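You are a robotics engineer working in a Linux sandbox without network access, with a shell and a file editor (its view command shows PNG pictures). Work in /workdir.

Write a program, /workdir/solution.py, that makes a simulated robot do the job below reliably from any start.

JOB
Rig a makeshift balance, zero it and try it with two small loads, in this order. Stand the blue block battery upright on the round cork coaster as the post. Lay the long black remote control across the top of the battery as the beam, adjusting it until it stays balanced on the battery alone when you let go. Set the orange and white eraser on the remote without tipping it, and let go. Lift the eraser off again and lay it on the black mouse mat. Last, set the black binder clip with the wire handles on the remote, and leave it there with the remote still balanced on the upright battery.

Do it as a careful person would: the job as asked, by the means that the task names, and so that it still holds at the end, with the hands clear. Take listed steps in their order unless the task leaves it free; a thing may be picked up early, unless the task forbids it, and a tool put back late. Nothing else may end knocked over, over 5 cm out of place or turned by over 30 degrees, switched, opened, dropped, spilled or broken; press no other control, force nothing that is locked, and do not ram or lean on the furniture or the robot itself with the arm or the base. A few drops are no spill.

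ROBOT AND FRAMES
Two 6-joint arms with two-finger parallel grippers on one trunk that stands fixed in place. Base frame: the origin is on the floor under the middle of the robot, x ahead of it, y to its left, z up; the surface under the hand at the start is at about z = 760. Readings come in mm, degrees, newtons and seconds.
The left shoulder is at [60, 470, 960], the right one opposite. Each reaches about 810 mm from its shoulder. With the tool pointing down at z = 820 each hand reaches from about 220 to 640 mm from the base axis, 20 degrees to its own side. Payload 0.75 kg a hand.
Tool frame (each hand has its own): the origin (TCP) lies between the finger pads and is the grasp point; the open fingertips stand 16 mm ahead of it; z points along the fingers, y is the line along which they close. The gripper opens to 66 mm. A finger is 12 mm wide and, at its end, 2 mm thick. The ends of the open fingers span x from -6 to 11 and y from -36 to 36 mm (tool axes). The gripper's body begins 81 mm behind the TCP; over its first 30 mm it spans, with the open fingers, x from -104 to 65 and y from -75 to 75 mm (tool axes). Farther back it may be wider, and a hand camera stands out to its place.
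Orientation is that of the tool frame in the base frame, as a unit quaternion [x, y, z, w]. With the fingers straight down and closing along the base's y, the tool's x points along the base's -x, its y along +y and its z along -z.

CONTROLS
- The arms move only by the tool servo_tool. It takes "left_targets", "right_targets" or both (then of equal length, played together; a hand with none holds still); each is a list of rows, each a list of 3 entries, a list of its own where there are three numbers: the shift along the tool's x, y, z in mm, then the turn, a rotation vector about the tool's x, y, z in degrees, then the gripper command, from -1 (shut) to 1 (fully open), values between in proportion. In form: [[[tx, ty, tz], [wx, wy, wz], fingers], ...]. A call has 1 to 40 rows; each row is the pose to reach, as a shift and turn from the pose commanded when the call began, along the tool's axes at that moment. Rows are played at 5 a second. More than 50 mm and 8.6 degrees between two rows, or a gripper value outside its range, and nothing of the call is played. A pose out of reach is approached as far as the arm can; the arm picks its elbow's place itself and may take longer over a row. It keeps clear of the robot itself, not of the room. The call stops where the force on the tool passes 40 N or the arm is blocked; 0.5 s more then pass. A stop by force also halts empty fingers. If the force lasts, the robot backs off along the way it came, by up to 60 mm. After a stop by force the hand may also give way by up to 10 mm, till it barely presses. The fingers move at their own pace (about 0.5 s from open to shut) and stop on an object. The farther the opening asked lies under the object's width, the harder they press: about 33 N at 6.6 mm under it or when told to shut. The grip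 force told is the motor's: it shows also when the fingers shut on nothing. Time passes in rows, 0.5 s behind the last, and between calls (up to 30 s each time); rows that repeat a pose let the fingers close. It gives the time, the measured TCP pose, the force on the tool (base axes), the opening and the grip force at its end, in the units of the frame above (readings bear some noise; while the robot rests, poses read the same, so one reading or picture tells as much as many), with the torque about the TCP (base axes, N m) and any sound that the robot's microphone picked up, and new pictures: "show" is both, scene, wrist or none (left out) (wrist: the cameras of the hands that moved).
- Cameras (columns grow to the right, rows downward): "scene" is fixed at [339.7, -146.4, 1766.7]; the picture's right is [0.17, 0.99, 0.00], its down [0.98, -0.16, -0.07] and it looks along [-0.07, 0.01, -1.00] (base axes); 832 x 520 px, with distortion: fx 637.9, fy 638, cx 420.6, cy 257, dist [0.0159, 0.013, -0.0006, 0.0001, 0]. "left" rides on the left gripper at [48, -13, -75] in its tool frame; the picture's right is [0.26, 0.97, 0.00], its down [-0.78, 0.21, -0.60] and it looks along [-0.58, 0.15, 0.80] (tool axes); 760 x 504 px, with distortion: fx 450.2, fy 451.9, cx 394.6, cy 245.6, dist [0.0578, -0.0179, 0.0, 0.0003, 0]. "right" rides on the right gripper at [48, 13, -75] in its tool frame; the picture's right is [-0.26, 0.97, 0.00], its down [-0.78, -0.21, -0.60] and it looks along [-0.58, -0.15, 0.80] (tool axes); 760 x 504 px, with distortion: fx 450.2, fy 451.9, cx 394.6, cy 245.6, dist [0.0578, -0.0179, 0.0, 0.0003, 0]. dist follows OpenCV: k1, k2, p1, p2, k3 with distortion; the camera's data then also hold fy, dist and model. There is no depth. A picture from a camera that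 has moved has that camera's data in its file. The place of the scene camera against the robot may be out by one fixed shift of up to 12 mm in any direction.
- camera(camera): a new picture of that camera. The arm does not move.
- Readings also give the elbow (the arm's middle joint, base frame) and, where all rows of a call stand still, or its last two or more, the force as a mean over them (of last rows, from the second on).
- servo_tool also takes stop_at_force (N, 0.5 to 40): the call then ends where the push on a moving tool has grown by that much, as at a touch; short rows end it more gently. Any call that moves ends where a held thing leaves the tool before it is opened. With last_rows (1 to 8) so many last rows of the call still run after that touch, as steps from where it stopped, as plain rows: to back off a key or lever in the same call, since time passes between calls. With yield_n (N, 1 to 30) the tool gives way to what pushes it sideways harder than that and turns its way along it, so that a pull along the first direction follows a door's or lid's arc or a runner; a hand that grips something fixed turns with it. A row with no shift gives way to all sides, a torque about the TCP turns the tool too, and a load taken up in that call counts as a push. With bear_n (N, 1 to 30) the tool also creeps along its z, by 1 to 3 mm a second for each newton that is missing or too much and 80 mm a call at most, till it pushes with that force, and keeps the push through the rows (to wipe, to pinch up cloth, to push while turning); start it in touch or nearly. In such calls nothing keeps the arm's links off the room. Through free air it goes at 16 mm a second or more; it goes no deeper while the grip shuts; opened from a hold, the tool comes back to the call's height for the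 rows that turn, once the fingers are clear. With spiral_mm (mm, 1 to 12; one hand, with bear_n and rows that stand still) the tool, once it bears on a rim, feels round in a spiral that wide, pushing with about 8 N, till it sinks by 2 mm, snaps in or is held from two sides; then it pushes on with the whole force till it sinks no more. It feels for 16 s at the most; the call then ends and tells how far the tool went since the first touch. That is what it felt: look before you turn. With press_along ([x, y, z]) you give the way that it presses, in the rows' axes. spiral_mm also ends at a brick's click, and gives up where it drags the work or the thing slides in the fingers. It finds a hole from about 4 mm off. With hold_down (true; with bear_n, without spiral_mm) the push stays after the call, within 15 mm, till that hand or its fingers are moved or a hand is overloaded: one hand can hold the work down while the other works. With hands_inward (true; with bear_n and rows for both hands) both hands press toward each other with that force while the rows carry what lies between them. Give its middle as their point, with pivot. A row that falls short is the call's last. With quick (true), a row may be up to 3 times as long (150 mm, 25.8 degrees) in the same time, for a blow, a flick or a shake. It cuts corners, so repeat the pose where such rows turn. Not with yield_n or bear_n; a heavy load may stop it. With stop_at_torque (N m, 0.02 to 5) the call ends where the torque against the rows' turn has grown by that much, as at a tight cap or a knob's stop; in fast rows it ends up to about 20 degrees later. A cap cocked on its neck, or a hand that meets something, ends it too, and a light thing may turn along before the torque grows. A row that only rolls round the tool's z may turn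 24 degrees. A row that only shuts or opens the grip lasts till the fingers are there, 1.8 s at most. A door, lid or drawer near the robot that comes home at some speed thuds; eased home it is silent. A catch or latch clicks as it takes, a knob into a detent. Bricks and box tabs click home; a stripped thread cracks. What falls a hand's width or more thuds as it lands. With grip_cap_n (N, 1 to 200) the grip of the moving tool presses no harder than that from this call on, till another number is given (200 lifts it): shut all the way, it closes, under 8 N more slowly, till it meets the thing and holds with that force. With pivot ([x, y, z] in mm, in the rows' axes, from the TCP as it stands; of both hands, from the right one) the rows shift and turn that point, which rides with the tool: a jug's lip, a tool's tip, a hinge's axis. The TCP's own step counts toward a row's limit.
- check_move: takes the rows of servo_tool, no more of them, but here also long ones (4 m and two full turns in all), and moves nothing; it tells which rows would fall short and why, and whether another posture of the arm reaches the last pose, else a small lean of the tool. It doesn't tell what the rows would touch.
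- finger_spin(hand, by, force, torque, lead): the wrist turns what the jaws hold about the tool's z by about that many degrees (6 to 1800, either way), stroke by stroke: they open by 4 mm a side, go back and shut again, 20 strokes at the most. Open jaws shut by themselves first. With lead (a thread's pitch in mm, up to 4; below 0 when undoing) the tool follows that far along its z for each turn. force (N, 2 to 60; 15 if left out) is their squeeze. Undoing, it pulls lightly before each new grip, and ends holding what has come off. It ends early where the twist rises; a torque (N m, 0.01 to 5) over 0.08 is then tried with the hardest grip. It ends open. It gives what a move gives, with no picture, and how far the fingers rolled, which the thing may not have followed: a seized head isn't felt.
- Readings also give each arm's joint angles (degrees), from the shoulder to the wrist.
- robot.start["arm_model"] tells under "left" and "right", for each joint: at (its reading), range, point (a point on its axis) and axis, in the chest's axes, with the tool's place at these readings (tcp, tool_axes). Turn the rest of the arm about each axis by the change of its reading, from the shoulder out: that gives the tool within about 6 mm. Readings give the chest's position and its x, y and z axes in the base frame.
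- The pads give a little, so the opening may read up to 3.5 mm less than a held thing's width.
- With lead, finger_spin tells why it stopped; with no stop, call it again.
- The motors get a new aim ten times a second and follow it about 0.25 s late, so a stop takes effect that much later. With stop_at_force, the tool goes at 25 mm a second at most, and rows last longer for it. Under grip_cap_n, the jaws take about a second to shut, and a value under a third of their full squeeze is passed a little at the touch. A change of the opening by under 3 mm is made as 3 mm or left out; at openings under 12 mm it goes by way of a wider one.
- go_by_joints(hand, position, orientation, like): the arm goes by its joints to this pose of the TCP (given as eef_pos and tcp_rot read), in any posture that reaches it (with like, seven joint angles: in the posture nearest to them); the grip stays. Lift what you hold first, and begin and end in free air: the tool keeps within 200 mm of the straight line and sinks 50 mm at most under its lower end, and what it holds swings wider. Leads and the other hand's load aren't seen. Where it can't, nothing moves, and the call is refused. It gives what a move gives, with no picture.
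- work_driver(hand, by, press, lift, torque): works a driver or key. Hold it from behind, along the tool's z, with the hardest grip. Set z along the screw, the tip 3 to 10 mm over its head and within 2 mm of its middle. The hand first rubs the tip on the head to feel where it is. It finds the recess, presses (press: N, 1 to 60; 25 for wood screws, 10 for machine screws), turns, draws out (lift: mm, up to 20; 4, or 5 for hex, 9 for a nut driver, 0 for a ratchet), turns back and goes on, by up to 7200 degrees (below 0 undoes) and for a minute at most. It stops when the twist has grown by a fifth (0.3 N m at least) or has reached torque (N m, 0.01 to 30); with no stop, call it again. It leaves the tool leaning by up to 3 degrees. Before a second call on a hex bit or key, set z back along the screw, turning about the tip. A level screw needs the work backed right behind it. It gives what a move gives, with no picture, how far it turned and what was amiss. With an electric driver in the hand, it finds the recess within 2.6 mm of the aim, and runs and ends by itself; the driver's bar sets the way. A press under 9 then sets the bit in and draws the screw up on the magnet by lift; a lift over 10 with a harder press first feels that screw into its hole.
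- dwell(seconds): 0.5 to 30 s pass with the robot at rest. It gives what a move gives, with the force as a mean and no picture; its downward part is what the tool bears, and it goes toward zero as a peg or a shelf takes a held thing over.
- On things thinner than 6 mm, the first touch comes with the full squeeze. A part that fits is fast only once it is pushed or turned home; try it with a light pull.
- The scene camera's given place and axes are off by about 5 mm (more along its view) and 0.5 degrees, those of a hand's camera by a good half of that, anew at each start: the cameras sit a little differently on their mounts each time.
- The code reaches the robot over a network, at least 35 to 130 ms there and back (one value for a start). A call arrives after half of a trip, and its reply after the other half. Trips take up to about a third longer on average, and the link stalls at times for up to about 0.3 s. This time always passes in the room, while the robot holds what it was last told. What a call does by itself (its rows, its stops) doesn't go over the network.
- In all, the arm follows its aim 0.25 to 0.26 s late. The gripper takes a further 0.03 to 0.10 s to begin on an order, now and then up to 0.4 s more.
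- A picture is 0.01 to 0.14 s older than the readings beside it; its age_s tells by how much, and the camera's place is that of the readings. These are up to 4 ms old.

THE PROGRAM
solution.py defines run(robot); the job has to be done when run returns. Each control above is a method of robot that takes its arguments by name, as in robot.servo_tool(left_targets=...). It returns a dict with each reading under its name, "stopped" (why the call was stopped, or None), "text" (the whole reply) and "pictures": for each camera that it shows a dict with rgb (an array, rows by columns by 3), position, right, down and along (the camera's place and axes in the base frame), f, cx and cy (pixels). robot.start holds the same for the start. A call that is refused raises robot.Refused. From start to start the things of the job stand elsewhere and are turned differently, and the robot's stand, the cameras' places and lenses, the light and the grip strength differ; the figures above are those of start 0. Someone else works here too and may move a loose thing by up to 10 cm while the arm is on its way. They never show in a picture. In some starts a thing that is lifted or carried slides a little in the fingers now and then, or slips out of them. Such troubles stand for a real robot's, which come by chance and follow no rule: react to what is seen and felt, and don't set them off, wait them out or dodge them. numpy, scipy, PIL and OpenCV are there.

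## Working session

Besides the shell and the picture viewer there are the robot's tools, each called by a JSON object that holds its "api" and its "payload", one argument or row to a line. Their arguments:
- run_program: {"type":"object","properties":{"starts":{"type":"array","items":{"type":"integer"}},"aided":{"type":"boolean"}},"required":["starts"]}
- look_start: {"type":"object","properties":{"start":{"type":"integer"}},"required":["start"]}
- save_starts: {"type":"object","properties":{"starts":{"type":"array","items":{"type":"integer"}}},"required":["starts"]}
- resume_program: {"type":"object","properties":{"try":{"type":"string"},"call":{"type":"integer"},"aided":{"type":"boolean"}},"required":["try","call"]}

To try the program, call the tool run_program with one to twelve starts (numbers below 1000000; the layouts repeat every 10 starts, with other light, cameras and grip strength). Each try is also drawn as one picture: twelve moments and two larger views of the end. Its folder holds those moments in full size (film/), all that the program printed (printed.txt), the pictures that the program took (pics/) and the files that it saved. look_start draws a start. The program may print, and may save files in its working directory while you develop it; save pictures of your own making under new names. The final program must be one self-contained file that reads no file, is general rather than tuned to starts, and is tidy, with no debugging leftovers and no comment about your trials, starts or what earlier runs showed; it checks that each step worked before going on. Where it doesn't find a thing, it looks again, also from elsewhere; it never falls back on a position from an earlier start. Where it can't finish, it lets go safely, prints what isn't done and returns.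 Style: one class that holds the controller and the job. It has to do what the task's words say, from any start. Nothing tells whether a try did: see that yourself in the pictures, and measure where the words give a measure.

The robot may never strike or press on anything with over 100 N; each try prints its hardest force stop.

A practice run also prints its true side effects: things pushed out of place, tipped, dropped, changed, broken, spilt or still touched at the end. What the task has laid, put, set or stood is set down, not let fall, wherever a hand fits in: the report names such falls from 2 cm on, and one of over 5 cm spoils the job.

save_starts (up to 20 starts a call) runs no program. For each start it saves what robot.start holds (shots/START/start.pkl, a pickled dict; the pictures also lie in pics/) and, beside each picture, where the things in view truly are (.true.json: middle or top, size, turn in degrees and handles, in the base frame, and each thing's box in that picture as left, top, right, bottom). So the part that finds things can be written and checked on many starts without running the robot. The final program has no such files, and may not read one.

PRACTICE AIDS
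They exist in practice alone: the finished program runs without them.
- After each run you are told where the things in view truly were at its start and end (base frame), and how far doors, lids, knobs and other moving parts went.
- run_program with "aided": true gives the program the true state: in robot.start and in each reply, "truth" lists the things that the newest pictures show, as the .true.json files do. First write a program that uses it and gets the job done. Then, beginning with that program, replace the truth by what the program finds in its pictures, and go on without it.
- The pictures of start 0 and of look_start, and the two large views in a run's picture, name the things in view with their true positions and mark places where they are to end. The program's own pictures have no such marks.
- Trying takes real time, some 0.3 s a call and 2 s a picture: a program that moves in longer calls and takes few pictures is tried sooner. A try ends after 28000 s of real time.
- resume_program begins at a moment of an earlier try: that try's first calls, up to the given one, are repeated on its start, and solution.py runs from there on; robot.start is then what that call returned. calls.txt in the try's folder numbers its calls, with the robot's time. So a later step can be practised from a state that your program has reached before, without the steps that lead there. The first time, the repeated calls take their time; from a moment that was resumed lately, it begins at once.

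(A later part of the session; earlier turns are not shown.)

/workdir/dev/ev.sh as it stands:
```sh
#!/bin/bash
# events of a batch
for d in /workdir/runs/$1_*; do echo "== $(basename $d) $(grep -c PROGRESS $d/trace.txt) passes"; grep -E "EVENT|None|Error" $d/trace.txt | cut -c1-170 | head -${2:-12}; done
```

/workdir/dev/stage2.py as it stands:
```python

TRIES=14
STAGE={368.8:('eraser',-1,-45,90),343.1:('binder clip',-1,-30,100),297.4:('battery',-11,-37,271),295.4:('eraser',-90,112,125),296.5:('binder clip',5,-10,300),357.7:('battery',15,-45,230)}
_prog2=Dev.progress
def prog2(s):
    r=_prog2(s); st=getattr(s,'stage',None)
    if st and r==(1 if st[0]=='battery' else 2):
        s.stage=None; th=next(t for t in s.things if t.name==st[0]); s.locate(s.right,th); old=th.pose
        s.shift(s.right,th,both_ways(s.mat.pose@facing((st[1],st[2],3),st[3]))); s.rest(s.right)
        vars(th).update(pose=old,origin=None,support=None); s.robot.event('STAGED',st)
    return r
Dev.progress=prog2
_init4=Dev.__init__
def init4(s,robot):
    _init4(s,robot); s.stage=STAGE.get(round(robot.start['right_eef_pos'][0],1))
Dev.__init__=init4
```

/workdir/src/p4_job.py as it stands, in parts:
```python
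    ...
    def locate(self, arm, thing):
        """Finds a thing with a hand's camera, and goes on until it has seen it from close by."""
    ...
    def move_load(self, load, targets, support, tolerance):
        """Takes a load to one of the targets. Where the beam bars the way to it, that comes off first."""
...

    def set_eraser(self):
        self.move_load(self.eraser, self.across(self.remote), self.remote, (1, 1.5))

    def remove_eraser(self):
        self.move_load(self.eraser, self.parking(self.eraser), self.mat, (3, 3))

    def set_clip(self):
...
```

```bash
cd /workdir && bash dev/ev.sh 043 36 | cut -c1-150; grep -n -E "plan|PROGRESS|clear hands|EVENT" runs/043_start230/trace.txt | cut -c1-130 | sed -n 1,45p
```

```text
== 043_start222 7 passes
EVENT 93 216s STAGED ('battery', 15, -45, 230)
== 043_start225 8 passes
EVENT 89 213s STAGED ('battery', -11, -37, 271)
EVENT 195 435s SLID remote control [-2.0 -1.0 -5.0] tilt 0>0 yaw -179.0>-147.0 at [346.0, 27.0, 792.0]
EVENT 201 454s refit remote control [-0.3  0.0 -4.6 -0.1 -0.6  0.2]
== 043_start227 14 passes
EVENT 126 272s STAGED ('binder clip', 5, -10, 300)
EVENT 207 438s refit eraser [ 3.2 -0.6 -1.4 -0.0 -0.6 -0.9]
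EVENT 254 536s refit eraser [ 0.0 -0.4 -2.8 -0.1 -1.0 -0.8]
EVENT 397 838s STOP stopped in row 9 (left hand): the held thing left the tool; the commanded pose is now the measured one
EVENT 397 838s SLID remote control [ -6.0   1.0 -17.0] tilt 0>0 yaw 5.0>5.0 at [331.0, 175.0, 769.0]
EVENT 437 935s SLID remote control [-2.0 -0.0 -5.0] tilt 0>1 yaw 4.0>33.0 at [346.0, 29.0, 831.0]
EVENT 441 948s refit remote control [ 0.2 -0.1 -5.1 -0.1 -0.1 -0.1]
EVENT 483 1033s STOP stopped in row 21 (right hand): the held thing left the tool; the commanded pose is now the measured one
EVENT 483 1033s MOVED remote control [-35.0 -31.0 -49.0] tilt 0>0 yaw 43.0>78.0 at [445.0, -40.0, 777.0]
EVENT 483 1033s SLID eraser [-103.0  -29.0  -62.0] tilt 0>180 yaw -179.0>52.0 at [435.0, -102.0, 769.0]
EVENT 552 1216s MOVED eraser [ 5.0 -4.0  0.0] tilt 180>180 yaw 52.0>52.0 at [440.0, -106.0, 769.0]
EVENT 553 1218s MOVED eraser [ 7.0 -4.0  0.0] tilt 180>180 yaw 52.0>53.0 at [447.0, -110.0, 769.0]
== 043_start228 9 passes
EVENT 69 169s SLID battery [ -6.0   0.0 -13.0] tilt 0>1 yaw -90.0>-90.0 at [459.0, -130.0, 789.0]
EVENT 70 169s refit battery [  1.4  -0.1 -15.4   0.1  -1.4   0.1]
EVENT 138 284s STAGED ('eraser', -90, 112, 125)
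EVENT 219 471s SLID remote control [-3.0  0.0 -4.0] tilt 0>1 yaw -139.0>-169.0 at [330.0, 172.0, 841.0]
EVENT 221 475s refit remote control [-1.1  0.1 -4.5 -0.3 -0.6 -0.1]
EVENT 254 549s STOP stopped in row 13 (right hand): the held thing left the tool; the commanded pose is now the measured one
EVENT 254 549s SLID eraser [-16.0   7.0 -26.0] tilt 0>0 yaw -57.0>-143.0 at [444.0, -87.0, 769.0]
EVENT 292 644s SLID remote control [-1.0 -0.0 -5.0] tilt 0>0 yaw -169.0>-148.0 at [345.0, 24.0, 782.0]
EVENT 298 662s refit remote control [ 0.7  0.1 -4.9 -0.1 -0.4  0.1]
EVENT 379 829s refit eraser [ 0.6 -0.5 -3.3 -0.1  0.1 -0.8]
== 043_start230 12 passes
EVENT 126 266s STAGED ('binder clip', -1, -30, 100)
EVENT 253 538s SLID eraser [ 2.0 -1.0  3.0] tilt 0>3 yaw -146.0>180.0 at [424.0, -186.0, 785.0]
EVENT 291 596s refit eraser [-0.1 -0.4  3.7  0.3  1.1 -1.0]
EVENT 325 646s MOVED eraser [  0.0 -13.0 -11.0] tilt 2>90 yaw -180.0>-177.0 at [423.0, -198.0, 774.0]
EVENT 326 649s MOVED binder clip [-5.0 -8.0  0.0] tilt 0>0 yaw 9.0>13.0 at [411.0, -162.0, 771.0]
EVENT 362 739s MOVED eraser [-0.0  3.0  0.0] tilt 90>86 yaw -177.0>-166.0 at [423.0, -195.0, 774.0]
EVENT 362 739s MOVED binder clip [ 0.0 -4.0  2.0] tilt 0>3 yaw 13.0>14.0 at [411.0, -166.0, 773.0]
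EVENT 363 742s MOVED eraser [ 0.0 -1.0  0.0] tilt 86>90 yaw -166.0>-166.0 at [423.0, -196.0, 774.0]
EVENT 364 745s MOVED eraser [ 1.0 -4.0  0.0] tilt 90>90 yaw -166.0>-165.0 at [424.0, -200.0, 774.0]
EVENT 364 745s MOVED binder clip [-5.0 -6.0 -2.0] tilt 3>0 yaw 14.0>15.0 at [406.0, -172.0, 771.0]
EVENT 380 795s MOVED binder clip [-3.0 -3.0  0.0] tilt 0>0 yaw 15.0>19.0 at [403.0, -175.0, 771.0]
EVENT 386 806s MOVED eraser [ 1.0 -4.0  0.0] tilt 90>90 yaw -165.0>-162.0 at [425.0, -204.0, 774.0]
EVENT 394 824s MOVED eraser [-1.0 -1.0  1.0] tilt 90>83 yaw -162.0>-163.0 at [424.0, -205.0, 775.0]
EVENT 394 824s MOVED binder clip [ 0.0 -4.0  0.0] tilt 0>0 yaw 19.0>17.0 at [403.0, -179.0, 771.0]
EVENT 395 826s MOVED eraser [ 1.0 -1.0 -1.0] tilt 83>90 yaw -163.0>-163.0 at [425.0, -206.0, 774.0]
EVENT 416 888s MOVED binder clip [-2.0 -4.0  0.0] tilt 0>0 yaw 17.0>18.0 at [401.0, -183.0, 771.0]
EVENT 422 899s MOVED remote control [ 1.0 -4.0  0.0] tilt 0>0 yaw -146.0>-146.0 at [432.0, -64.0, 826.0]
EVENT 424 903s MOVED battery [ 1.0 -4.0  0.0] tilt 0>0 yaw -56.0>-56.0 at [432.0, -65.0, 793.0]
EVENT 426 910s MOVED mouse mat [ 1.0 -4.0  0.0] tilt 0>0 yaw -91.0>-91.0 at [422.0, -147.0, 761.0]
EVENT 426 910s MOVED coaster [ 1.0 -4.0  0.0] tilt 0>0 yaw -90.0>-90.0 at [431.0, -64.0, 766.0]
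EVENT 426 910s MOVED eraser [ 0.0 -5.0  1.0] tilt 90>83 yaw -163.0>-162.0 at [425.0, -211.0, 775.0]
EVENT 427 912s MOVED eraser [ 1.0 -1.0 -1.0] tilt 83>90 yaw -162.0>-162.0 at [426.0, -212.0, 774.0]
EVENT 428 915s MOVED binder clip [-3.0 -7.0  0.0] tilt 0>0 yaw 18.0>19.0 at [398.0, -190.0, 771.0]
EVENT 442 961s MOVED binder clip [ 1.0  1.0  2.0] tilt 0>4 yaw 19.0>19.0 at [399.0, -189.0, 773.0]
EVENT 443 962s MOVED binder clip [ 2.0  1.0  1.0] tilt 4>14 yaw 19.0>18.0 at [401.0, -188.0, 774.0]
EVENT 447 970s MOVED binder clip [-2.0 -2.0  0.0] tilt 14>18 yaw 18.0>14.0 at [399.0, -190.0, 774.0]
EVENT 448 972s MOVED eraser [ 0.0 -5.0  0.0] tilt 90>90 yaw -162.0>-158.0 at [426.0, -217.0, 774.0]
EVENT 448 972s MOVED binder clip [ 1.0  0.0  2.0] tilt 18>31 yaw 14.0>11.0 at [400.0, -190.0, 776.0]
EVENT 449 973s MOVED binder clip [ 0.0 -1.0  1.0] tilt 31>37 yaw 11.0>9.0 at [400.0, -191.0, 777.0]
EVENT 450 975s MOVED binder clip [-11.0  -1.0  -6.0] tilt 37>0 yaw 9.0>-5.0 at [389.0, -192.0, 771.0]
455   982   measure right eraser 0.35 None
EVENT 501 1066s refit eraser [ 1.1 -0.4 -1.0 -0.2  5.0 -0.5]
EVENT 502 1068s MOVED eraser [-0.0  2.0  0.0] tilt 90>83 yaw 180.0>180.0 at [426.0, -183.0, 777.0]
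511  1106   spot right binder clip 0.28/0.42 None
EVENT 531 1160s MOVED eraser [ 2.0 -2.0 -3.0] tilt 83>90 yaw 180.0>178.0 at [428.0, -185.0, 774.0]
== 043_start231 9 passes
EVENT 132 291s STAGED ('eraser', -1, -45, 90)
== 043_start241 11 passes
EVENT 72 184s refit battery [-0.4 -0.1 -2.6 -0.2  0.9 -0.3]
EVENT 129 292s STOP stopped in row 10 (left hand): the held thing left the tool; the commanded pose is now the measured one
EVENT 129 292s SLID remote control [-26.0   7.0 -22.0] tilt 0>0 yaw 5.0>5.0 at [279.0, 193.0, 769.0]
EVENT 208 489s STOP stopped in row 25 (right hand): the held thing left the tool; the commanded pose is now the measured one
EVENT 208 489s MOVED remote control [-61.0 -26.0 -43.0] tilt 1>180 yaw 37.0>-145.0 at [368.0, -33.0, 783.0]
EVENT 208 489s SLID eraser [-103.0    5.0  -49.0] tilt 0>180 yaw -90.0>66.0 at [357.0, -54.0, 769.0]
222   565   spot right eraser 0.38/0.29/0.61/0.30 None
224   590   spot right eraser 0.32/0.33/0.41/0.48 None
231   653   measure right eraser 0.31 None
EVENT 263 752s MOVED remote control [-4.0 -3.0  0.0] tilt 180>180 yaw -145.0>-144.0 at [364.0, -36.0, 783.0]
EVENT 264 755s MOVED remote control [-7.0 -5.0  1.0] tilt 180>180 yaw -144.0>-145.0 at [357.0, -41.0, 784.0]
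269   766   spot left remote control 0.29/0.47/0.34/0.80 None
EVENT 286 839s refit remote control [ 4.2 -0.0  1.1 -0.0  0.8  0.2]
EVENT 287 842s STOP stopped in row 8 (left hand): the held thing left the tool; the commanded pose is now the measured one
EVENT 287 842s SLID remote control [-19.0  -4.0 -52.0] tilt 179>172 yaw -144.0>-143.0 at [350.0, -36.0, 783.0]
EVENT 320 955s SLID remote control [ 1.0 -0.0  0.0] tilt 164>179 yaw -143.0>-143.0 at [430.0, -10.0, 844.0]
EVENT 399 1116s refit eraser [ 1.3 -0.3 -1.8 -0.2 -1.4  0.3]
EVENT 439 1201s refit binder clip [-0.8  0.0 -0.9  0.2  1.4  1.1]
1:  0     0 PROGRESS 0
2:  0     0 clear hands
9: 52   131 PROGRESS 1
12: 57   142 plan battery 0.00 cost 0 lean 15 heading 0>35 strain 0 0
13: 57   142 plan battery 0.00 cost 0 lean 15 heading 0>35 strain 0 0
26: 91   201 PROGRESS 2
28: 95   211 plan binder clip 0.00 cost 26 lean 3 heading 90>99 strain 0 14
38:EVENT 126 266s STAGED ('binder clip', -1, -30, 100)
39:126   266 plan remote control 0.00 cost 12 lean 27 heading -97>-56 strain 0 0
42:132   286 plan remote control 0.00 cost 12 lean 27 heading -95>-56 strain 0 0
56:188   395 PROGRESS 3
58:190   406 plan eraser 0.00 cost 10 lean 24 heading 90>34 strain 1 0
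59:190   406 plan eraser 0.00 cost 10 lean 24 heading 90>34 strain 1 0
73:232   485 PROGRESS 4
75:234   492 plan eraser 0.00 cost 0 lean 15 heading 34>-0 strain 0 0
76:234   492 plan eraser 0.00 cost 0 lean 15 heading 34>-0 strain 0 0
83:EVENT 253 538s SLID eraser [ 2.0 -1.0  3.0] tilt 0>3 yaw -146.0>180.0 at [424.0, -186.0, 785.0]
87:EVENT 291 596s refit eraser [-0.1 -0.4  3.7  0.3  1.1 -1.0]
90:309   628 clear hands
92:EVENT 325 646s MOVED eraser [  0.0 -13.0 -11.0] tilt 2>90 yaw -180.0>-177.0 at [423.0, -198.0, 774.0]
93:EVENT 326 649s MOVED binder clip [-5.0 -8.0  0.0] tilt 0>0 yaw 9.0>13.0 at [411.0, -162.0, 771.0]
95:331   666 PROGRESS 4
97:333   676 plan eraser 0.00 cost 0 lean 15 heading 4>-0 strain 0 0
98:333   676 plan eraser 0.00 cost 0 lean 15 heading 4>-0 strain 0 0
101:EVENT 362 739s MOVED eraser [-0.0  3.0  0.0] tilt 90>86 yaw -177.0>-166.0 at [423.0, -195.0, 774.0]
102:EVENT 362 739s MOVED binder clip [ 0.0 -4.0  2.0] tilt 0>3 yaw 13.0>14.0 at [411.0, -166.0, 773.0]
103:EVENT 363 742s MOVED eraser [ 0.0 -1.0  0.0] tilt 86>90 yaw -166.0>-166.0 at [423.0, -196.0, 774.0]
104:364   745 clear hands
105:EVENT 364 745s MOVED eraser [ 1.0 -4.0  0.0] tilt 90>90 yaw -166.0>-165.0 at [424.0, -200.0, 774.0]
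106:EVENT 364 745s MOVED binder clip [-5.0 -6.0 -2.0] tilt 3>0 yaw 14.0>15.0 at [406.0, -172.0, 771.0]
108:370   764 PROGRESS 4
110:372   775 plan eraser 0.00 cost 0 lean 15 heading 17>-0 strain 0 0
111:372   775 plan eraser 0.00 cost 0 lean 15 heading 17>-0 strain 0 0
113:EVENT 380 795s MOVED binder clip [-3.0 -3.0  0.0] tilt 0>0 yaw 15.0>19.0 at [403.0, -175.0, 771.0]
114:EVENT 386 806s MOVED eraser [ 1.0 -4.0  0.0] tilt 90>90 yaw -165.0>-162.0 at [425.0, -204.0, 774.0]
116:EVENT 394 824s MOVED eraser [-1.0 -1.0  1.0] tilt 90>83 yaw -162.0>-163.0 at [424.0, -205.0, 775.0]
117:EVENT 394 824s MOVED binder clip [ 0.0 -4.0  0.0] tilt 0>0 yaw 19.0>17.0 at [403.0, -179.0, 771.0]
118:EVENT 395 826s MOVED eraser [ 1.0 -1.0 -1.0] tilt 83>90 yaw -163.0>-163.0 at [425.0, -206.0, 774.0]
119:396   829 clear hands
121:402   848 PROGRESS 4
123:404   859 plan eraser 0.00 cost 6 lean 21 heading 19>-0 strain 0 0
124:404   859 plan eraser 0.00 cost 6 lean 21 heading 19>-0 strain 0 0
126:EVENT 416 888s MOVED binder clip [-2.0 -4.0  0.0] tilt 0>0 yaw 17.0>18.0 at [401.0, -183.0, 771.0]
127:EVENT 422 899s MOVED remote control [ 1.0 -4.0  0.0] tilt 0>0 yaw -146.0>-146.0 at [432.0, -64.0, 826.0]
128:EVENT 424 903s MOVED battery [ 1.0 -4.0  0.0] tilt 0>0 yaw -56.0>-56.0 at [432.0, -65.0, 793.0]
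```

```bash
cd /workdir && cat > dev/t_cow.py <<'E'
import glob,pickle,numpy as np,os
N=['block battery','remote control','eraser','binder clip','coaster']
for d in sorted(glob.glob('/workdir/runs/0[2-4][0-9]_start*')):
    if not os.path.exists(d+'/log.pkl'): continue
    L=pickle.load(open(d+'/log.pkl','rb'))
    if not L[0].get('truth'): continue
    first={t['name']:t for t in L[0]['truth'] if t['name'] in N}; held=set(); done=set()
    for k,l in enumerate(L):
        st=l.get('state')
        if st:
            for a in st['arms'].values():
                if isinstance(a['load'],str): held.add(a['load'].replace('battery','block battery'))
        for t in l.get('truth') or []:
            n=t['name']
            if n in N and n not in first: first[n]=t
            if n in first and n not in held and n not in done:
                dd=np.subtract(t['centre'],first[n]['centre'])
                if np.linalg.norm(dd)>15:
                    done.add(n); dist=[np.linalg.norm(np.subtract(l[a+'_eef_pos'],first[n]['centre'])) if a+'_eef_pos' in l else -1 for a in ('left','right')]
                    print(d[-12:],k,n,dd,'yaw %+.0f'%((t['yaw']-first[n]['yaw']+180)%360-180),'tilt',t['tilt'],'hands %.0f %.0f'%tuple(dist),'held so far',sorted(x[:3] for x in held))
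E
python3 dev/t_cow.py | cut -c1-170 | tail -50
```

```text
021_start100 108 remote control [11. 44.  0.] yaw -1 tilt 0 hands 45 478 held so far ['blo']
024_start125 299 binder clip [ 18. -62.   0.] yaw +0 tilt 0 hands 492 54 held so far ['blo', 'era', 'rem']
024_start134 95 remote control [20. 43.  0.] yaw +1 tilt 0 hands 46 488 held so far ['blo']
025_start148 242 binder clip [-4. 99.  0.] yaw +1 tilt 0 hands 491 58 held so far ['blo', 'era', 'rem']
026_start154 251 binder clip [  2. -85.   0.] yaw +0 tilt 0 hands 486 51 held so far ['blo', 'era', 'rem']
028_start150 1 block battery [ 22. 121.   6.] yaw +35 tilt 0 hands 557 226 held so far []
028_start150 1 remote control [  79. -263.   11.] yaw -141 tilt 154 hands 281 367 held so far []
028_start150 1 eraser [-11. -42.   0.] yaw +126 tilt 180 hands 438 238 held so far []
029_start164 261 binder clip [  4. -71.   0.] yaw +0 tilt 0 hands 486 52 held so far ['blo', 'era', 'rem']
029_start168 245 binder clip [ 35. -74.   0.] yaw -1 tilt 0 hands 489 58 held so far ['blo', 'era', 'rem']
029_start169 116 remote control [17. 25.  0.] yaw +0 tilt 0 hands 44 491 held so far ['blo']
030_start165 102 remote control [ 6. 61.  0.] yaw +0 tilt 0 hands 49 533 held so far ['blo']
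030_start182 108 remote control [20. 55.  0.] yaw -1 tilt 0 hands 52 539 held so far ['blo']
031_start183 1 block battery [ 22. 121.   6.] yaw +38 tilt 0 hands 554 140 held so far []
031_start183 1 remote control [ 148. -181.   57.] yaw +25 tilt 0 hands 304 250 held so far []
031_start183 1 eraser [101.  -8.  71.] yaw -52 tilt 0 hands 436 132 held so far []
032_start183 1 block battery [ 22. 121.   6.] yaw +38 tilt 0 hands 554 140 held so far []
032_start183 1 remote control [ 148. -181.   57.] yaw +25 tilt 0 hands 304 250 held so far []
032_start183 1 eraser [101.  -8.  71.] yaw -52 tilt 0 hands 436 132 held so far []
035_start213 242 binder clip [ 1. 65.  0.] yaw +1 tilt 0 hands 530 52 held so far ['blo', 'era', 'rem']
035_start215 115 remote control [22. 62.  0.] yaw +0 tilt 0 hands 48 535 held so far ['blo']
035_start220 112 remote control [ 11. -28.   0.] yaw +0 tilt 0 hands 45 523 held so far ['blo']
035_start221 110 remote control [23. 31.  0.] yaw +0 tilt 0 hands 49 551 held so far ['blo']
036_start215 1 block battery [ 20. 120.   6.] yaw +42 tilt 0 hands -1 -1 held so far []
036_start215 1 remote control [22. 62.  0.] yaw +0 tilt 0 hands -1 -1 held so far []
037_start215 1 block battery [ 20. 120.   6.] yaw +42 tilt 0 hands 337 144 held so far []
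037_start215 1 remote control [22. 62.  0.] yaw +0 tilt 0 hands 48 264 held so far []
038_start215 1 block battery [ 20. 120.   6.] yaw +42 tilt 0 hands 337 145 held so far []
038_start215 1 remote control [22. 62.  0.] yaw +0 tilt 0 hands 48 263 held so far []
039_start215 1 block battery [ 20. 120.   6.] yaw +42 tilt 0 hands 337 145 held so far []
039_start215 1 remote control [22. 62.  0.] yaw +0 tilt 0 hands 48 263 held so far []
040_start215 1 block battery [ 20. 122.   6.] yaw +42 tilt 0 hands 528 214 held so far []
040_start215 1 remote control [ 143. -171.   57.] yaw +41 tilt 0 hands 290 325 held so far []
040_start215 1 eraser [32. 58.  0.] yaw -97 tilt 0 hands 408 226 held so far []
041_start220 490 binder clip [ 32. -88.   0.] yaw -3 tilt 0 hands 534 53 held so far ['blo', 'era', 'rem']
041_start224 102 remote control [15. 26.  0.] yaw +1 tilt 0 hands 47 534 held so far ['blo']
041_start226 266 binder clip [-9. 91.  0.] yaw +1 tilt 0 hands 482 51 held so far ['blo', 'era', 'rem']
041_start229 258 binder clip [ 38. -74.   0.] yaw -1 tilt 0 hands 546 55 held so far ['blo', 'era', 'rem']
041_start231 98 remote control [23. 49.  0.] yaw +0 tilt 0 hands 49 549 held so far ['blo']
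```

```bash
cd /workdir && python3 - <<'E'
p='src/p4_job.py'; s=open(p).read()
s=s.replace('''    def set_eraser(self):
        self.move_load(''','''    def set_eraser(self):
        """The clip is looked for first, in case it has been moved into the way."""
        self.locate(self.right, self.clip)
        self.move_load(''')
s=s.replace('''    def remove_eraser(self):
        self.move_load(''','''    def remove_eraser(self):
        self.locate(self.right, self.clip)
        self.move_load(''')
open(p,'w').write(s)
E
sed -n '/def move_load/,/def seen_on/p' src/p4_job.py; bash dev/mk.sh && cat dev/stage2.py >> solution.py && python3 -m py_compile solution.py; grep -E "plan" runs/043_start2{31,25,28,27,22,41}/trace.txt | cut -d/ -f2- | sed 's/trace.txt://' | awk '{k=$1" "$5" "$(NF-7)" "$(NF-3); if(k!=p && $(NF-7)>45) print; p=k}' | cut -c1-120
```

```text
    def move_load(self, load, targets, support, tolerance):
        """Takes a load to one of the targets. Where the beam bars the way to it, that comes off first."""
        self.locate(self.right, load)
        cost, grip, _ = self.plan(self.right, load, targets)
        room = clearance(hand_balls(load.pose @ grip, load.size[1] + 14), self.remote.pose, self.remote.box)
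        if self.pinch(load, grip):
            barred = room < BEAM_MARGIN + DRAW
        else:
            barred = room < BEAM_MARGIN or cost > STRAIN_LIMIT
        if barred and load.pose[2, 3] < self.remote.pose[2, 3]:
            self.put_aside(self.remote)
            self.put_aside(load)
        else:
            self.set_down(self.right, self.take(self.right, load, targets), support, tolerance)

    def set_eraser(self):
        """The clip is looked for first, in case it has been moved into the way."""
        self.locate(self.right, self.clip)
        self.move_load(self.eraser, self.across(self.remote), self.remote, (1, 1.5))

    def remove_eraser(self):
        self.locate(self.right, self.clip)
        self.move_load(self.eraser, self.parking(self.eraser), self.mat, (3, 3))

    def set_clip(self):
        self.move_load(self.clip, [pose @ CLIP_SEAT for pose in self.across(self.remote)], self.remote, (1, 1.5))

    def seen_on(self, thing, support):
1511 solution.py
043_start231/ 95   219 plan eraser 0.00 cost 119 lean -6 heading 90>89 strain 52 46
043_start231/202   438 plan eraser 0.00 cost 839 lean 12 heading -91>40 strain 829 8
043_start231/249   553 plan eraser 0.00 cost 265 lean -9 heading 89>150 strain 0 241
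043_start231/356   783 plan eraser 0.00 cost 60 lean 21 heading -31>39 strain 54 0
043_start225/ 94   225 plan battery 0.00 cost 761 lean 18 heading -91>42 strain 694 64
043_start225/323   698 plan binder clip 0.00 cost 73 lean 24 heading 91>41 strain 26 38
043_start228/201   410 plan eraser 0.00 cost 4109 lean 18 heading 123>42 strain 3948 158
043_start228/405   874 plan binder clip 0.00 cost 47 lean 24 heading 91>42 strain 16 22
043_start227/ 96   214 plan binder clip 0.00 cost 77 lean 3 heading 90>118 strain 0 65
043_start227/286   591 plan binder clip 0.00 cost 3283 lean 24 heading 117>42 strain 3272 3
043_start227/332   696 plan binder clip 0.00 cost 72 lean 3 heading 117>15 strain 60 0
043_start227/542  1194 plan eraser 0.00 cost 225 lean 15 heading 52>-0 strain 225 0
043_start222/ 98   228 plan battery 0.00 cost 47 lean 12 heading 50>39 strain 44 0
043_start241/228   624 plan eraser 0.00 cost 568 lean 9 heading 69>-0 strain 472 91
043_start241/242   688 plan remote control 0.00 cost 225 lean 15 heading -54>-53 strain 225 0
043_start241/248   704 plan remote control 0.00 cost 225 lean 15 heading -55>-53 strain 225 0
```

{"api": "run_program", "payload": {
  "starts": [230,242],
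  "aided": true
}}

```text
start 230: the program ran to its end; ended at 1306 s after 592 calls; force stops 0; side effects: none; picture: runs/044_start230/film.png
truly, at the start (base frame, mm): block battery middle [410.0, -180.0, 787.0], turned -90.0 degrees; coaster middle [430.0, -60.0, 766.0], turned -90.0 degrees; remote control middle [290.0, 168.0, 769.0], turned 175.0 degrees; eraser middle [330.0, -50.0, 769.0], turned -90.0 degrees; mouse mat middle [421.0, -143.0, 761.0], turned -91.0 degrees; binder clip middle [330.0, -160.0, 771.0], turned 0.0 degrees; number pad zero key middle [360.0, 95.0, 785.0], slid to -0.0 (shut 0.0, open 4.0); number pad dot key middle [360.0, 66.0, 785.0], slid to -0.0 (shut 0.0, open 4.0); number pad two key middle [379.0, 85.0, 786.0], slid to -0.0 (shut 0.0, open 4.0); number pad three key middle [379.0, 66.0, 786.0], slid to -0.0 (shut 0.0, open 4.0); number pad one key middle [379.0, 104.0, 786.0], slid to -0.0 (shut 0.0, open 4.0); number pad enter key middle [370.0, 47.0, 786.0], slid to -0.0 (shut 0.0, open 4.0); number pad five key middle [398.0, 85.0, 787.0], slid to -0.0 (shut 0.0, open 4.0); number pad six key middle [398.0, 66.0, 787.0], slid to -0.0 (shut 0.0, open 4.0); right key middle [359.0, 128.0, 785.0], slid to -0.0 (shut 0.0, open 4.0); number pad four key middle [398.0, 105.0, 787.0], slid to -0.0 (shut 0.0, open 4.0)
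truly, at the end (base frame, mm): block battery middle [431.0, -60.0, 793.0], turned -51.0 degrees; coaster middle [431.0, -60.0, 766.0], turned -90.0 degrees; remote control middle [429.0, -60.0, 826.0], turned -141.0 degrees; eraser middle [332.0, -172.0, 769.0], turned -165.0 degrees; mouse mat middle [422.0, -142.0, 761.0], turned -91.0 degrees; binder clip middle [438.0, -52.0, 841.0], turned -51.0 degrees; space key middle [358.0, 335.0, 785.0], slid to -0.0 (shut 0.0, open 4.0); second alt key middle [358.0, 264.0, 785.0], slid to -0.0 (shut 0.0, open 4.0); n key middle [377.0, 319.0, 786.0], slid to -0.0 (shut 0.0, open 4.0); m key middle [377.0, 300.0, 786.0], slid to -0.0 (shut 0.0, open 4.0); b key middle [377.0, 338.0, 786.0], slid to -0.0 (shut 0.0, open 4.0); comma key middle [377.0, 281.0, 786.0], slid to -0.0 (shut 0.0, open 4.0); fn key middle [358.0, 240.0, 785.0], slid to -0.0 (shut 0.0, open 4.0); v key middle [376.0, 357.0, 786.0], slid to -0.0 (shut 0.0, open 4.0); dot key middle [377.0, 262.0, 786.0], slid to -0.0 (shut 0.0, open 4.0); j key middle [396.0, 309.0, 787.0], slid to -0.0 (shut 0.0, open 4.0)
truly, parts that move: number pad zero key slides from 0 (shut) to 4 (open) mm: -0 at the start, -0 to -0 on the way, -0 at the end; number pad dot key slides from 0 (shut) to 4 (open) mm: -0 at the start, -0 to -0 on the way, -0 at the end; number pad two key slides from 0 (shut) to 4 (open) mm: -0 at the start, -0 to -0 on the way, -0 at the end; number pad three key slides from 0 (shut) to 4 (open) mm: -0 at the start, -0 to -0 on the way, -0 at the end; number pad one key slides from 0 (shut) to 4 (open) mm: -0 at the start, -0 to -0 on the way, -0 at the end; number pad enter key slides from 0 (shut) to 4 (open) mm: -0 at the start, -0 to -0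 on the way, -0 at the end; number pad five key slides from 0 (shut) to 4 (open) mm: -0 at the start, -0 to -0 on the way, -0 at the end; number pad six key slides from 0 (shut) to 4 (open) mm: -0 at the start, -0 to -0 on the way, -0 at the end
key 343.1
The job is done.
calls 593 pictures 120 real 1680 s events 3

start 242: the program ran to its end; ended at 812 s after 370 calls; force stops 0; side effects: none; picture: runs/044_start242/film.png
truly, at the start (base frame, mm): block battery middle [460.0, -180.0, 787.0], turned -90.0 degrees; coaster middle [480.0, -60.0, 766.0], turned -90.0 degrees; remote control middle [323.0, 170.0, 769.0], turned -175.0 degrees; eraser middle [380.0, -50.0, 769.0], turned -90.0 degrees; mouse mat middle [471.0, -143.0, 761.0], turned -91.0 degrees; binder clip middle [380.0, -160.0, 771.0], turned 0.0 degrees; number pad dot key middle [410.0, 66.0, 785.0], slid to -0.0 (shut 0.0, open 4.0); computer glass door middle [599.0, -331.0, 996.0], turned to 0.0 degrees (shut 0.0, open 48.0); number pad zero key middle [410.0, 95.0, 785.0], slid to -0.0 (shut 0.0, open 4.0); number pad enter key middle [420.0, 47.0, 786.0], slid to -0.0 (shut 0.0, open 4.0); number pad three key middle [429.0, 66.0, 786.0], slid to -0.0 (shut 0.0, open 4.0); right key middle [409.0, 128.0, 785.0], slid to -0.0 (shut 0.0, open 4.0); number pad two key middle [429.0, 85.0, 786.0], slid to -0.0 (shut 0.0, open 4.0); number pad one key middle [429.0, 104.0, 786.0], slid to -0.0 (shut 0.0, open 4.0); down key middle [409.0, 147.0, 785.0], slid to -0.0 (shut 0.0, open 4.0); number pad six key middle [448.0, 66.0, 787.0], slid to -0.0 (shut 0.0, open 4.0)
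truly, at the end (base frame, mm): block battery middle [479.0, -61.0, 793.0], turned -51.0 degrees; coaster middle [480.0, -60.0, 766.0], turned -90.0 degrees; remote control middle [477.0, -59.0, 826.0], turned -141.0 degrees; eraser middle [471.0, -189.0, 769.0], turned -180.0 degrees; mouse mat middle [471.0, -143.0, 761.0], turned -91.0 degrees; binder clip middle [485.0, -53.0, 841.0], turned -51.0 degrees; space key middle [408.0, 335.0, 785.0], slid to -0.0 (shut 0.0, open 4.0); second alt key middle [408.0, 264.0, 785.0], slid to -0.0 (shut 0.0, open 4.0); fn key middle [408.0, 240.0, 785.0], slid to -0.0 (shut 0.0, open 4.0); m key middle [427.0, 300.0, 786.0], slid to -0.0 (shut 0.0, open 4.0); n key middle [427.0, 319.0, 786.0], slid to -0.0 (shut 0.0, open 4.0); comma key middle [427.0, 281.0, 786.0], slid to -0.0 (shut 0.0, open 4.0); b key middle [427.0, 338.0, 786.0], slid to -0.0 (shut 0.0, open 4.0); dot key middle [427.0, 261.0, 786.0], slid to -0.0 (shut 0.0, open 4.0); v key middle [426.0, 357.0, 786.0], slid to -0.0 (shut 0.0, open 4.0); menu key middle [409.0, 216.0, 785.0], slid to -0.0 (shut 0.0, open 4.0)
truly, parts that move: number pad dot key slides from 0 (shut) to 4 (open) mm: -0 at the start, -0 to -0 on the way, -0 at the end; computer glass door turns from 0 (shut) to 48 (open) degrees: 0 at the start, 0 to 0 on the way, 0 at the end; number pad zero key slides from 0 (shut) to 4 (open) mm: -0 at the start, -0 to -0 on the way, -0 at the end; number pad enter key slides from 0 (shut) to 4 (open) mm: -0 at the start, -0 to -0 on the way, -0 at the end; number pad three key slides from 0 (shut) to 4 (open) mm: -0 at the start, -0 to -0 on the way, -0 at the end; right key slides from 0 (shut) to 4 (open) mm: -0 at the start, -0 to -0 on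 the way, -0 at the end; number pad two key slides from 0 (shut) to 4 (open) mm: -0 at the start, -0 to -0 on the way, -0 at the end; number pad one key slides from 0 (shut) to 4 (open) mm: -0 at the start, -0 to -0 on the way, -0 at the end
key 321.0
Setback: stopped in row 7 (left hand): the held thing left the tool; the commanded pose is now the measured one
Setback: stopped in row 9 (left hand): the held thing left the tool; the commanded pose is now the measured one
The job is done.
calls 371 pictures 74 real 1070 s events 12
```

```bash
cd /workdir && bash dev/ev.sh 044 20 | cut -c1-150; grep -E "plan|PROGRESS" runs/044_start230/trace.txt | uniq -f2 | cut -c1-110; tail -3 solution.py; diff -r src dev/src_v36 | head -90
```

```text
== 044_start230 11 passes
EVENT 138 278s STAGED ('binder clip', -1, -30, 100)
199   409   spot right binder clip 0.34/0.35 None
203   427   spot right binder clip 0.41/0.50 None
EVENT 225 487s refit eraser [ 3.8 -0.4 -1.4 -0.1 -1.2 -0.6]
256   547   spot right binder clip 0.48/0.48 None
260   565   spot right binder clip 0.56/0.52 None
306   680   spot right binder clip 0.48/0.47 None
310   695   spot right binder clip 0.54/0.55 None
EVENT 523 1158s refit eraser [ 1.9 -0.3 -1.6 -0.1 -1.3 -0.7]
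== 044_start242 9 passes
EVENT 72 178s SLID battery [ 0.0  1.0 -5.0] tilt 0>2 yaw -90.0>-52.0 at [483.0, -60.0, 808.0]
EVENT 73 178s refit battery [-0.1  0.1 -4.0  0.0  1.2  0.3]
EVENT 126 273s STOP stopped in row 7 (left hand): the held thing left the tool; the commanded pose is now the measured one
EVENT 126 273s SLID remote control [-19.0   3.0 -24.0] tilt -1>0 yaw -176.0>179.0 at [322.0, 171.0, 769.0]
EVENT 160 361s STOP stopped in row 9 (left hand): the held thing left the tool; the commanded pose is now the measured one
EVENT 160 361s SLID remote control [ -9.0  -3.0 -15.0] tilt -1>0 yaw 179.0>179.0 at [319.0, 170.0, 769.0]
EVENT 198 460s SLID remote control [-4.0  0.0 -4.0] tilt 0>0 yaw 180.0>-150.0 at [346.0, -21.0, 790.0]
EVENT 203 476s refit remote control [-0.5  0.3 -8.1 -0.1 -0.3  0.1]
EVENT 248 562s refit eraser [ 3.6 -0.4 -2.1 -0.1 -1.3 -0.2]
EVENT 294 668s refit eraser [ 1.3 -0.3 -2.7 -0.1 -0.6 -0.8]
EVENT 336 752s SLID binder clip [-1.0  1.0 -4.0] tilt 0>8 yaw 1.0>-50.0 at [490.0, -48.0, 854.0]
EVENT 337 752s refit binder clip [ 1.5 -0.1 -4.5  0.0  3.2  0.3]
  0     0 PROGRESS 0
 52   129 PROGRESS 1
 57   140 plan battery 0.00 cost 0 lean 15 heading 0>35 strain 0 0
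 95   202 PROGRESS 2
 98   210 plan binder clip 0.00 cost 26 lean 3 heading 90>99 strain 0 14
138   278 plan remote control 0.00 cost 12 lean 27 heading -97>-51 strain 0 0
144   297 plan remote control 0.00 cost 12 lean 27 heading -95>-51 strain 0 0
196   396 PROGRESS 3
212   458 plan eraser 0.00 cost 18 lean 33 heading 90>39 strain 0 0
253   537 PROGRESS 4
268   597 plan eraser 0.00 cost 0 lean 15 heading 41>15 strain 0 0
303   672 PROGRESS 5
316   722 plan binder clip 0.00 cost 295 lean 9 heading 99>40 strain 289 0
320   736 plan remote control 0.00 cost 12 lean 27 heading -51>-95 strain 0 0
355   818 plan binder clip 0.00 cost 26 lean 3 heading 100>-0 strain 14 0
394   892 PROGRESS 2
396   901 plan remote control 0.00 cost 12 lean 27 heading -95>-51 strain 0 0
460  1027 PROGRESS 3
466  1045 plan eraser 0.00 cost 0 lean 15 heading 16>39 strain 0 0
505  1113 PROGRESS 4
511  1131 plan eraser 0.00 cost 0 lean 15 heading 39>15 strain 0 0
549  1207 PROGRESS 5
552  1216 plan binder clip 0.00 cost 0 lean 15 heading -0>39 strain 0 0
589  1294 PROGRESS 6
def init4(s,robot):
    _init4(s,robot); s.stage=STAGE.get(round(robot.start['right_eef_pos'][0],1))
Dev.__init__=init4
diff -r src/p1_helpers.py dev/src_v36/p1_helpers.py
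57a58,61
> def all_ways(position):
>     return [facing(position, heading) for heading in range(0, 360, 30)]
> 
> 
diff -r src/p4_job.py dev/src_v36/p4_job.py
290,293c290
<         """Poses in which a thing is out of the way and easy to take again.
< 
<         The remote goes where it first lay, all else on the bare mat.
<         """
---
>         """Poses in which a thing is out of the way: the remote where it first lay, all else on the bare mat."""
296,301c293,295
<         spot = self.free_spot(thing)
<         poses = [pose for heading in range(-45, 46, 15) for pose in both_ways(facing(spot, heading))]
<         grips = [facing((0, 0, thing.grip), turn, lean) for turn, lean in product((0, 180), (15, 24))]
<         costs = [min(self.strain(self.right, pose @ grip, thing) for grip in grips)
<                  + 50 * max(0, 10 - self.room_at(thing, place(pose, filling(thing.box, 4))).min()) for pose in poses]
<         return [pose for pose, cost in zip(poses, costs) if cost < min(costs) + 100]
---
>         poses = all_ways(self.free_spot(thing))
>         rooms = [self.room_at(thing, place(pose, filling(thing.box, 4))).min() for pose in poses]
>         return [pose for pose, room in zip(poses, rooms) if room >= min(max(rooms), 10)]
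347,349c341,342
<             turned, *targets = (pose @ frame(turn=(0, 0, 90)) for pose in [battery.pose, *self.parking(battery)])
<             vars(battery).update(vars(TURNED_BATTERY), pose=turned)
<             self.shift(arm, battery, targets)
---
>             vars(battery).update(vars(TURNED_BATTERY), pose=battery.pose @ frame(turn=(0, 0, 90)))
>             self.shift(arm, battery, self.parking(battery))
375c368
<         cost, grip, _ = self.plan(self.right, load, targets)
---
>         _, grip, _ = self.plan(self.right, load, targets)
377,381c370
<         if self.pinch(load, grip):
<             barred = room < BEAM_MARGIN + DRAW
<         else:
<             barred = room < BEAM_MARGIN or cost > STRAIN_LIMIT
<         if barred and load.pose[2, 3] < self.remote.pose[2, 3]:
---
>         if load.pose[2, 3] < self.remote.pose[2, 3] and room < BEAM_MARGIN + DRAW * (self.pinch(load, grip) > 0):
388,389d376
<         """The clip is looked for first, in case it has been moved into the way."""
<         self.locate(self.right, self.clip)
393d379
<         self.locate(self.right, self.clip)
```

```bash
cd /workdir && rm -rf dev/src_v37 && cp -r src dev/src_v37 && cat $(ls src/p[0-9]*.py | LC_ALL=C sort) > solution.py && python3 -m py_compile solution.py && cp solution.py dev/solution_v37_final.py && wc -l solution.py && awk 'length>120' solution.py | wc -l; grep -n -i -E "truth|open\(|pickle|debug|harness|STAGE" solution.py; tail -4 solution.py
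```

```text
1370 solution.py
0


def run(robot):
    BalanceJob(robot).run()
```

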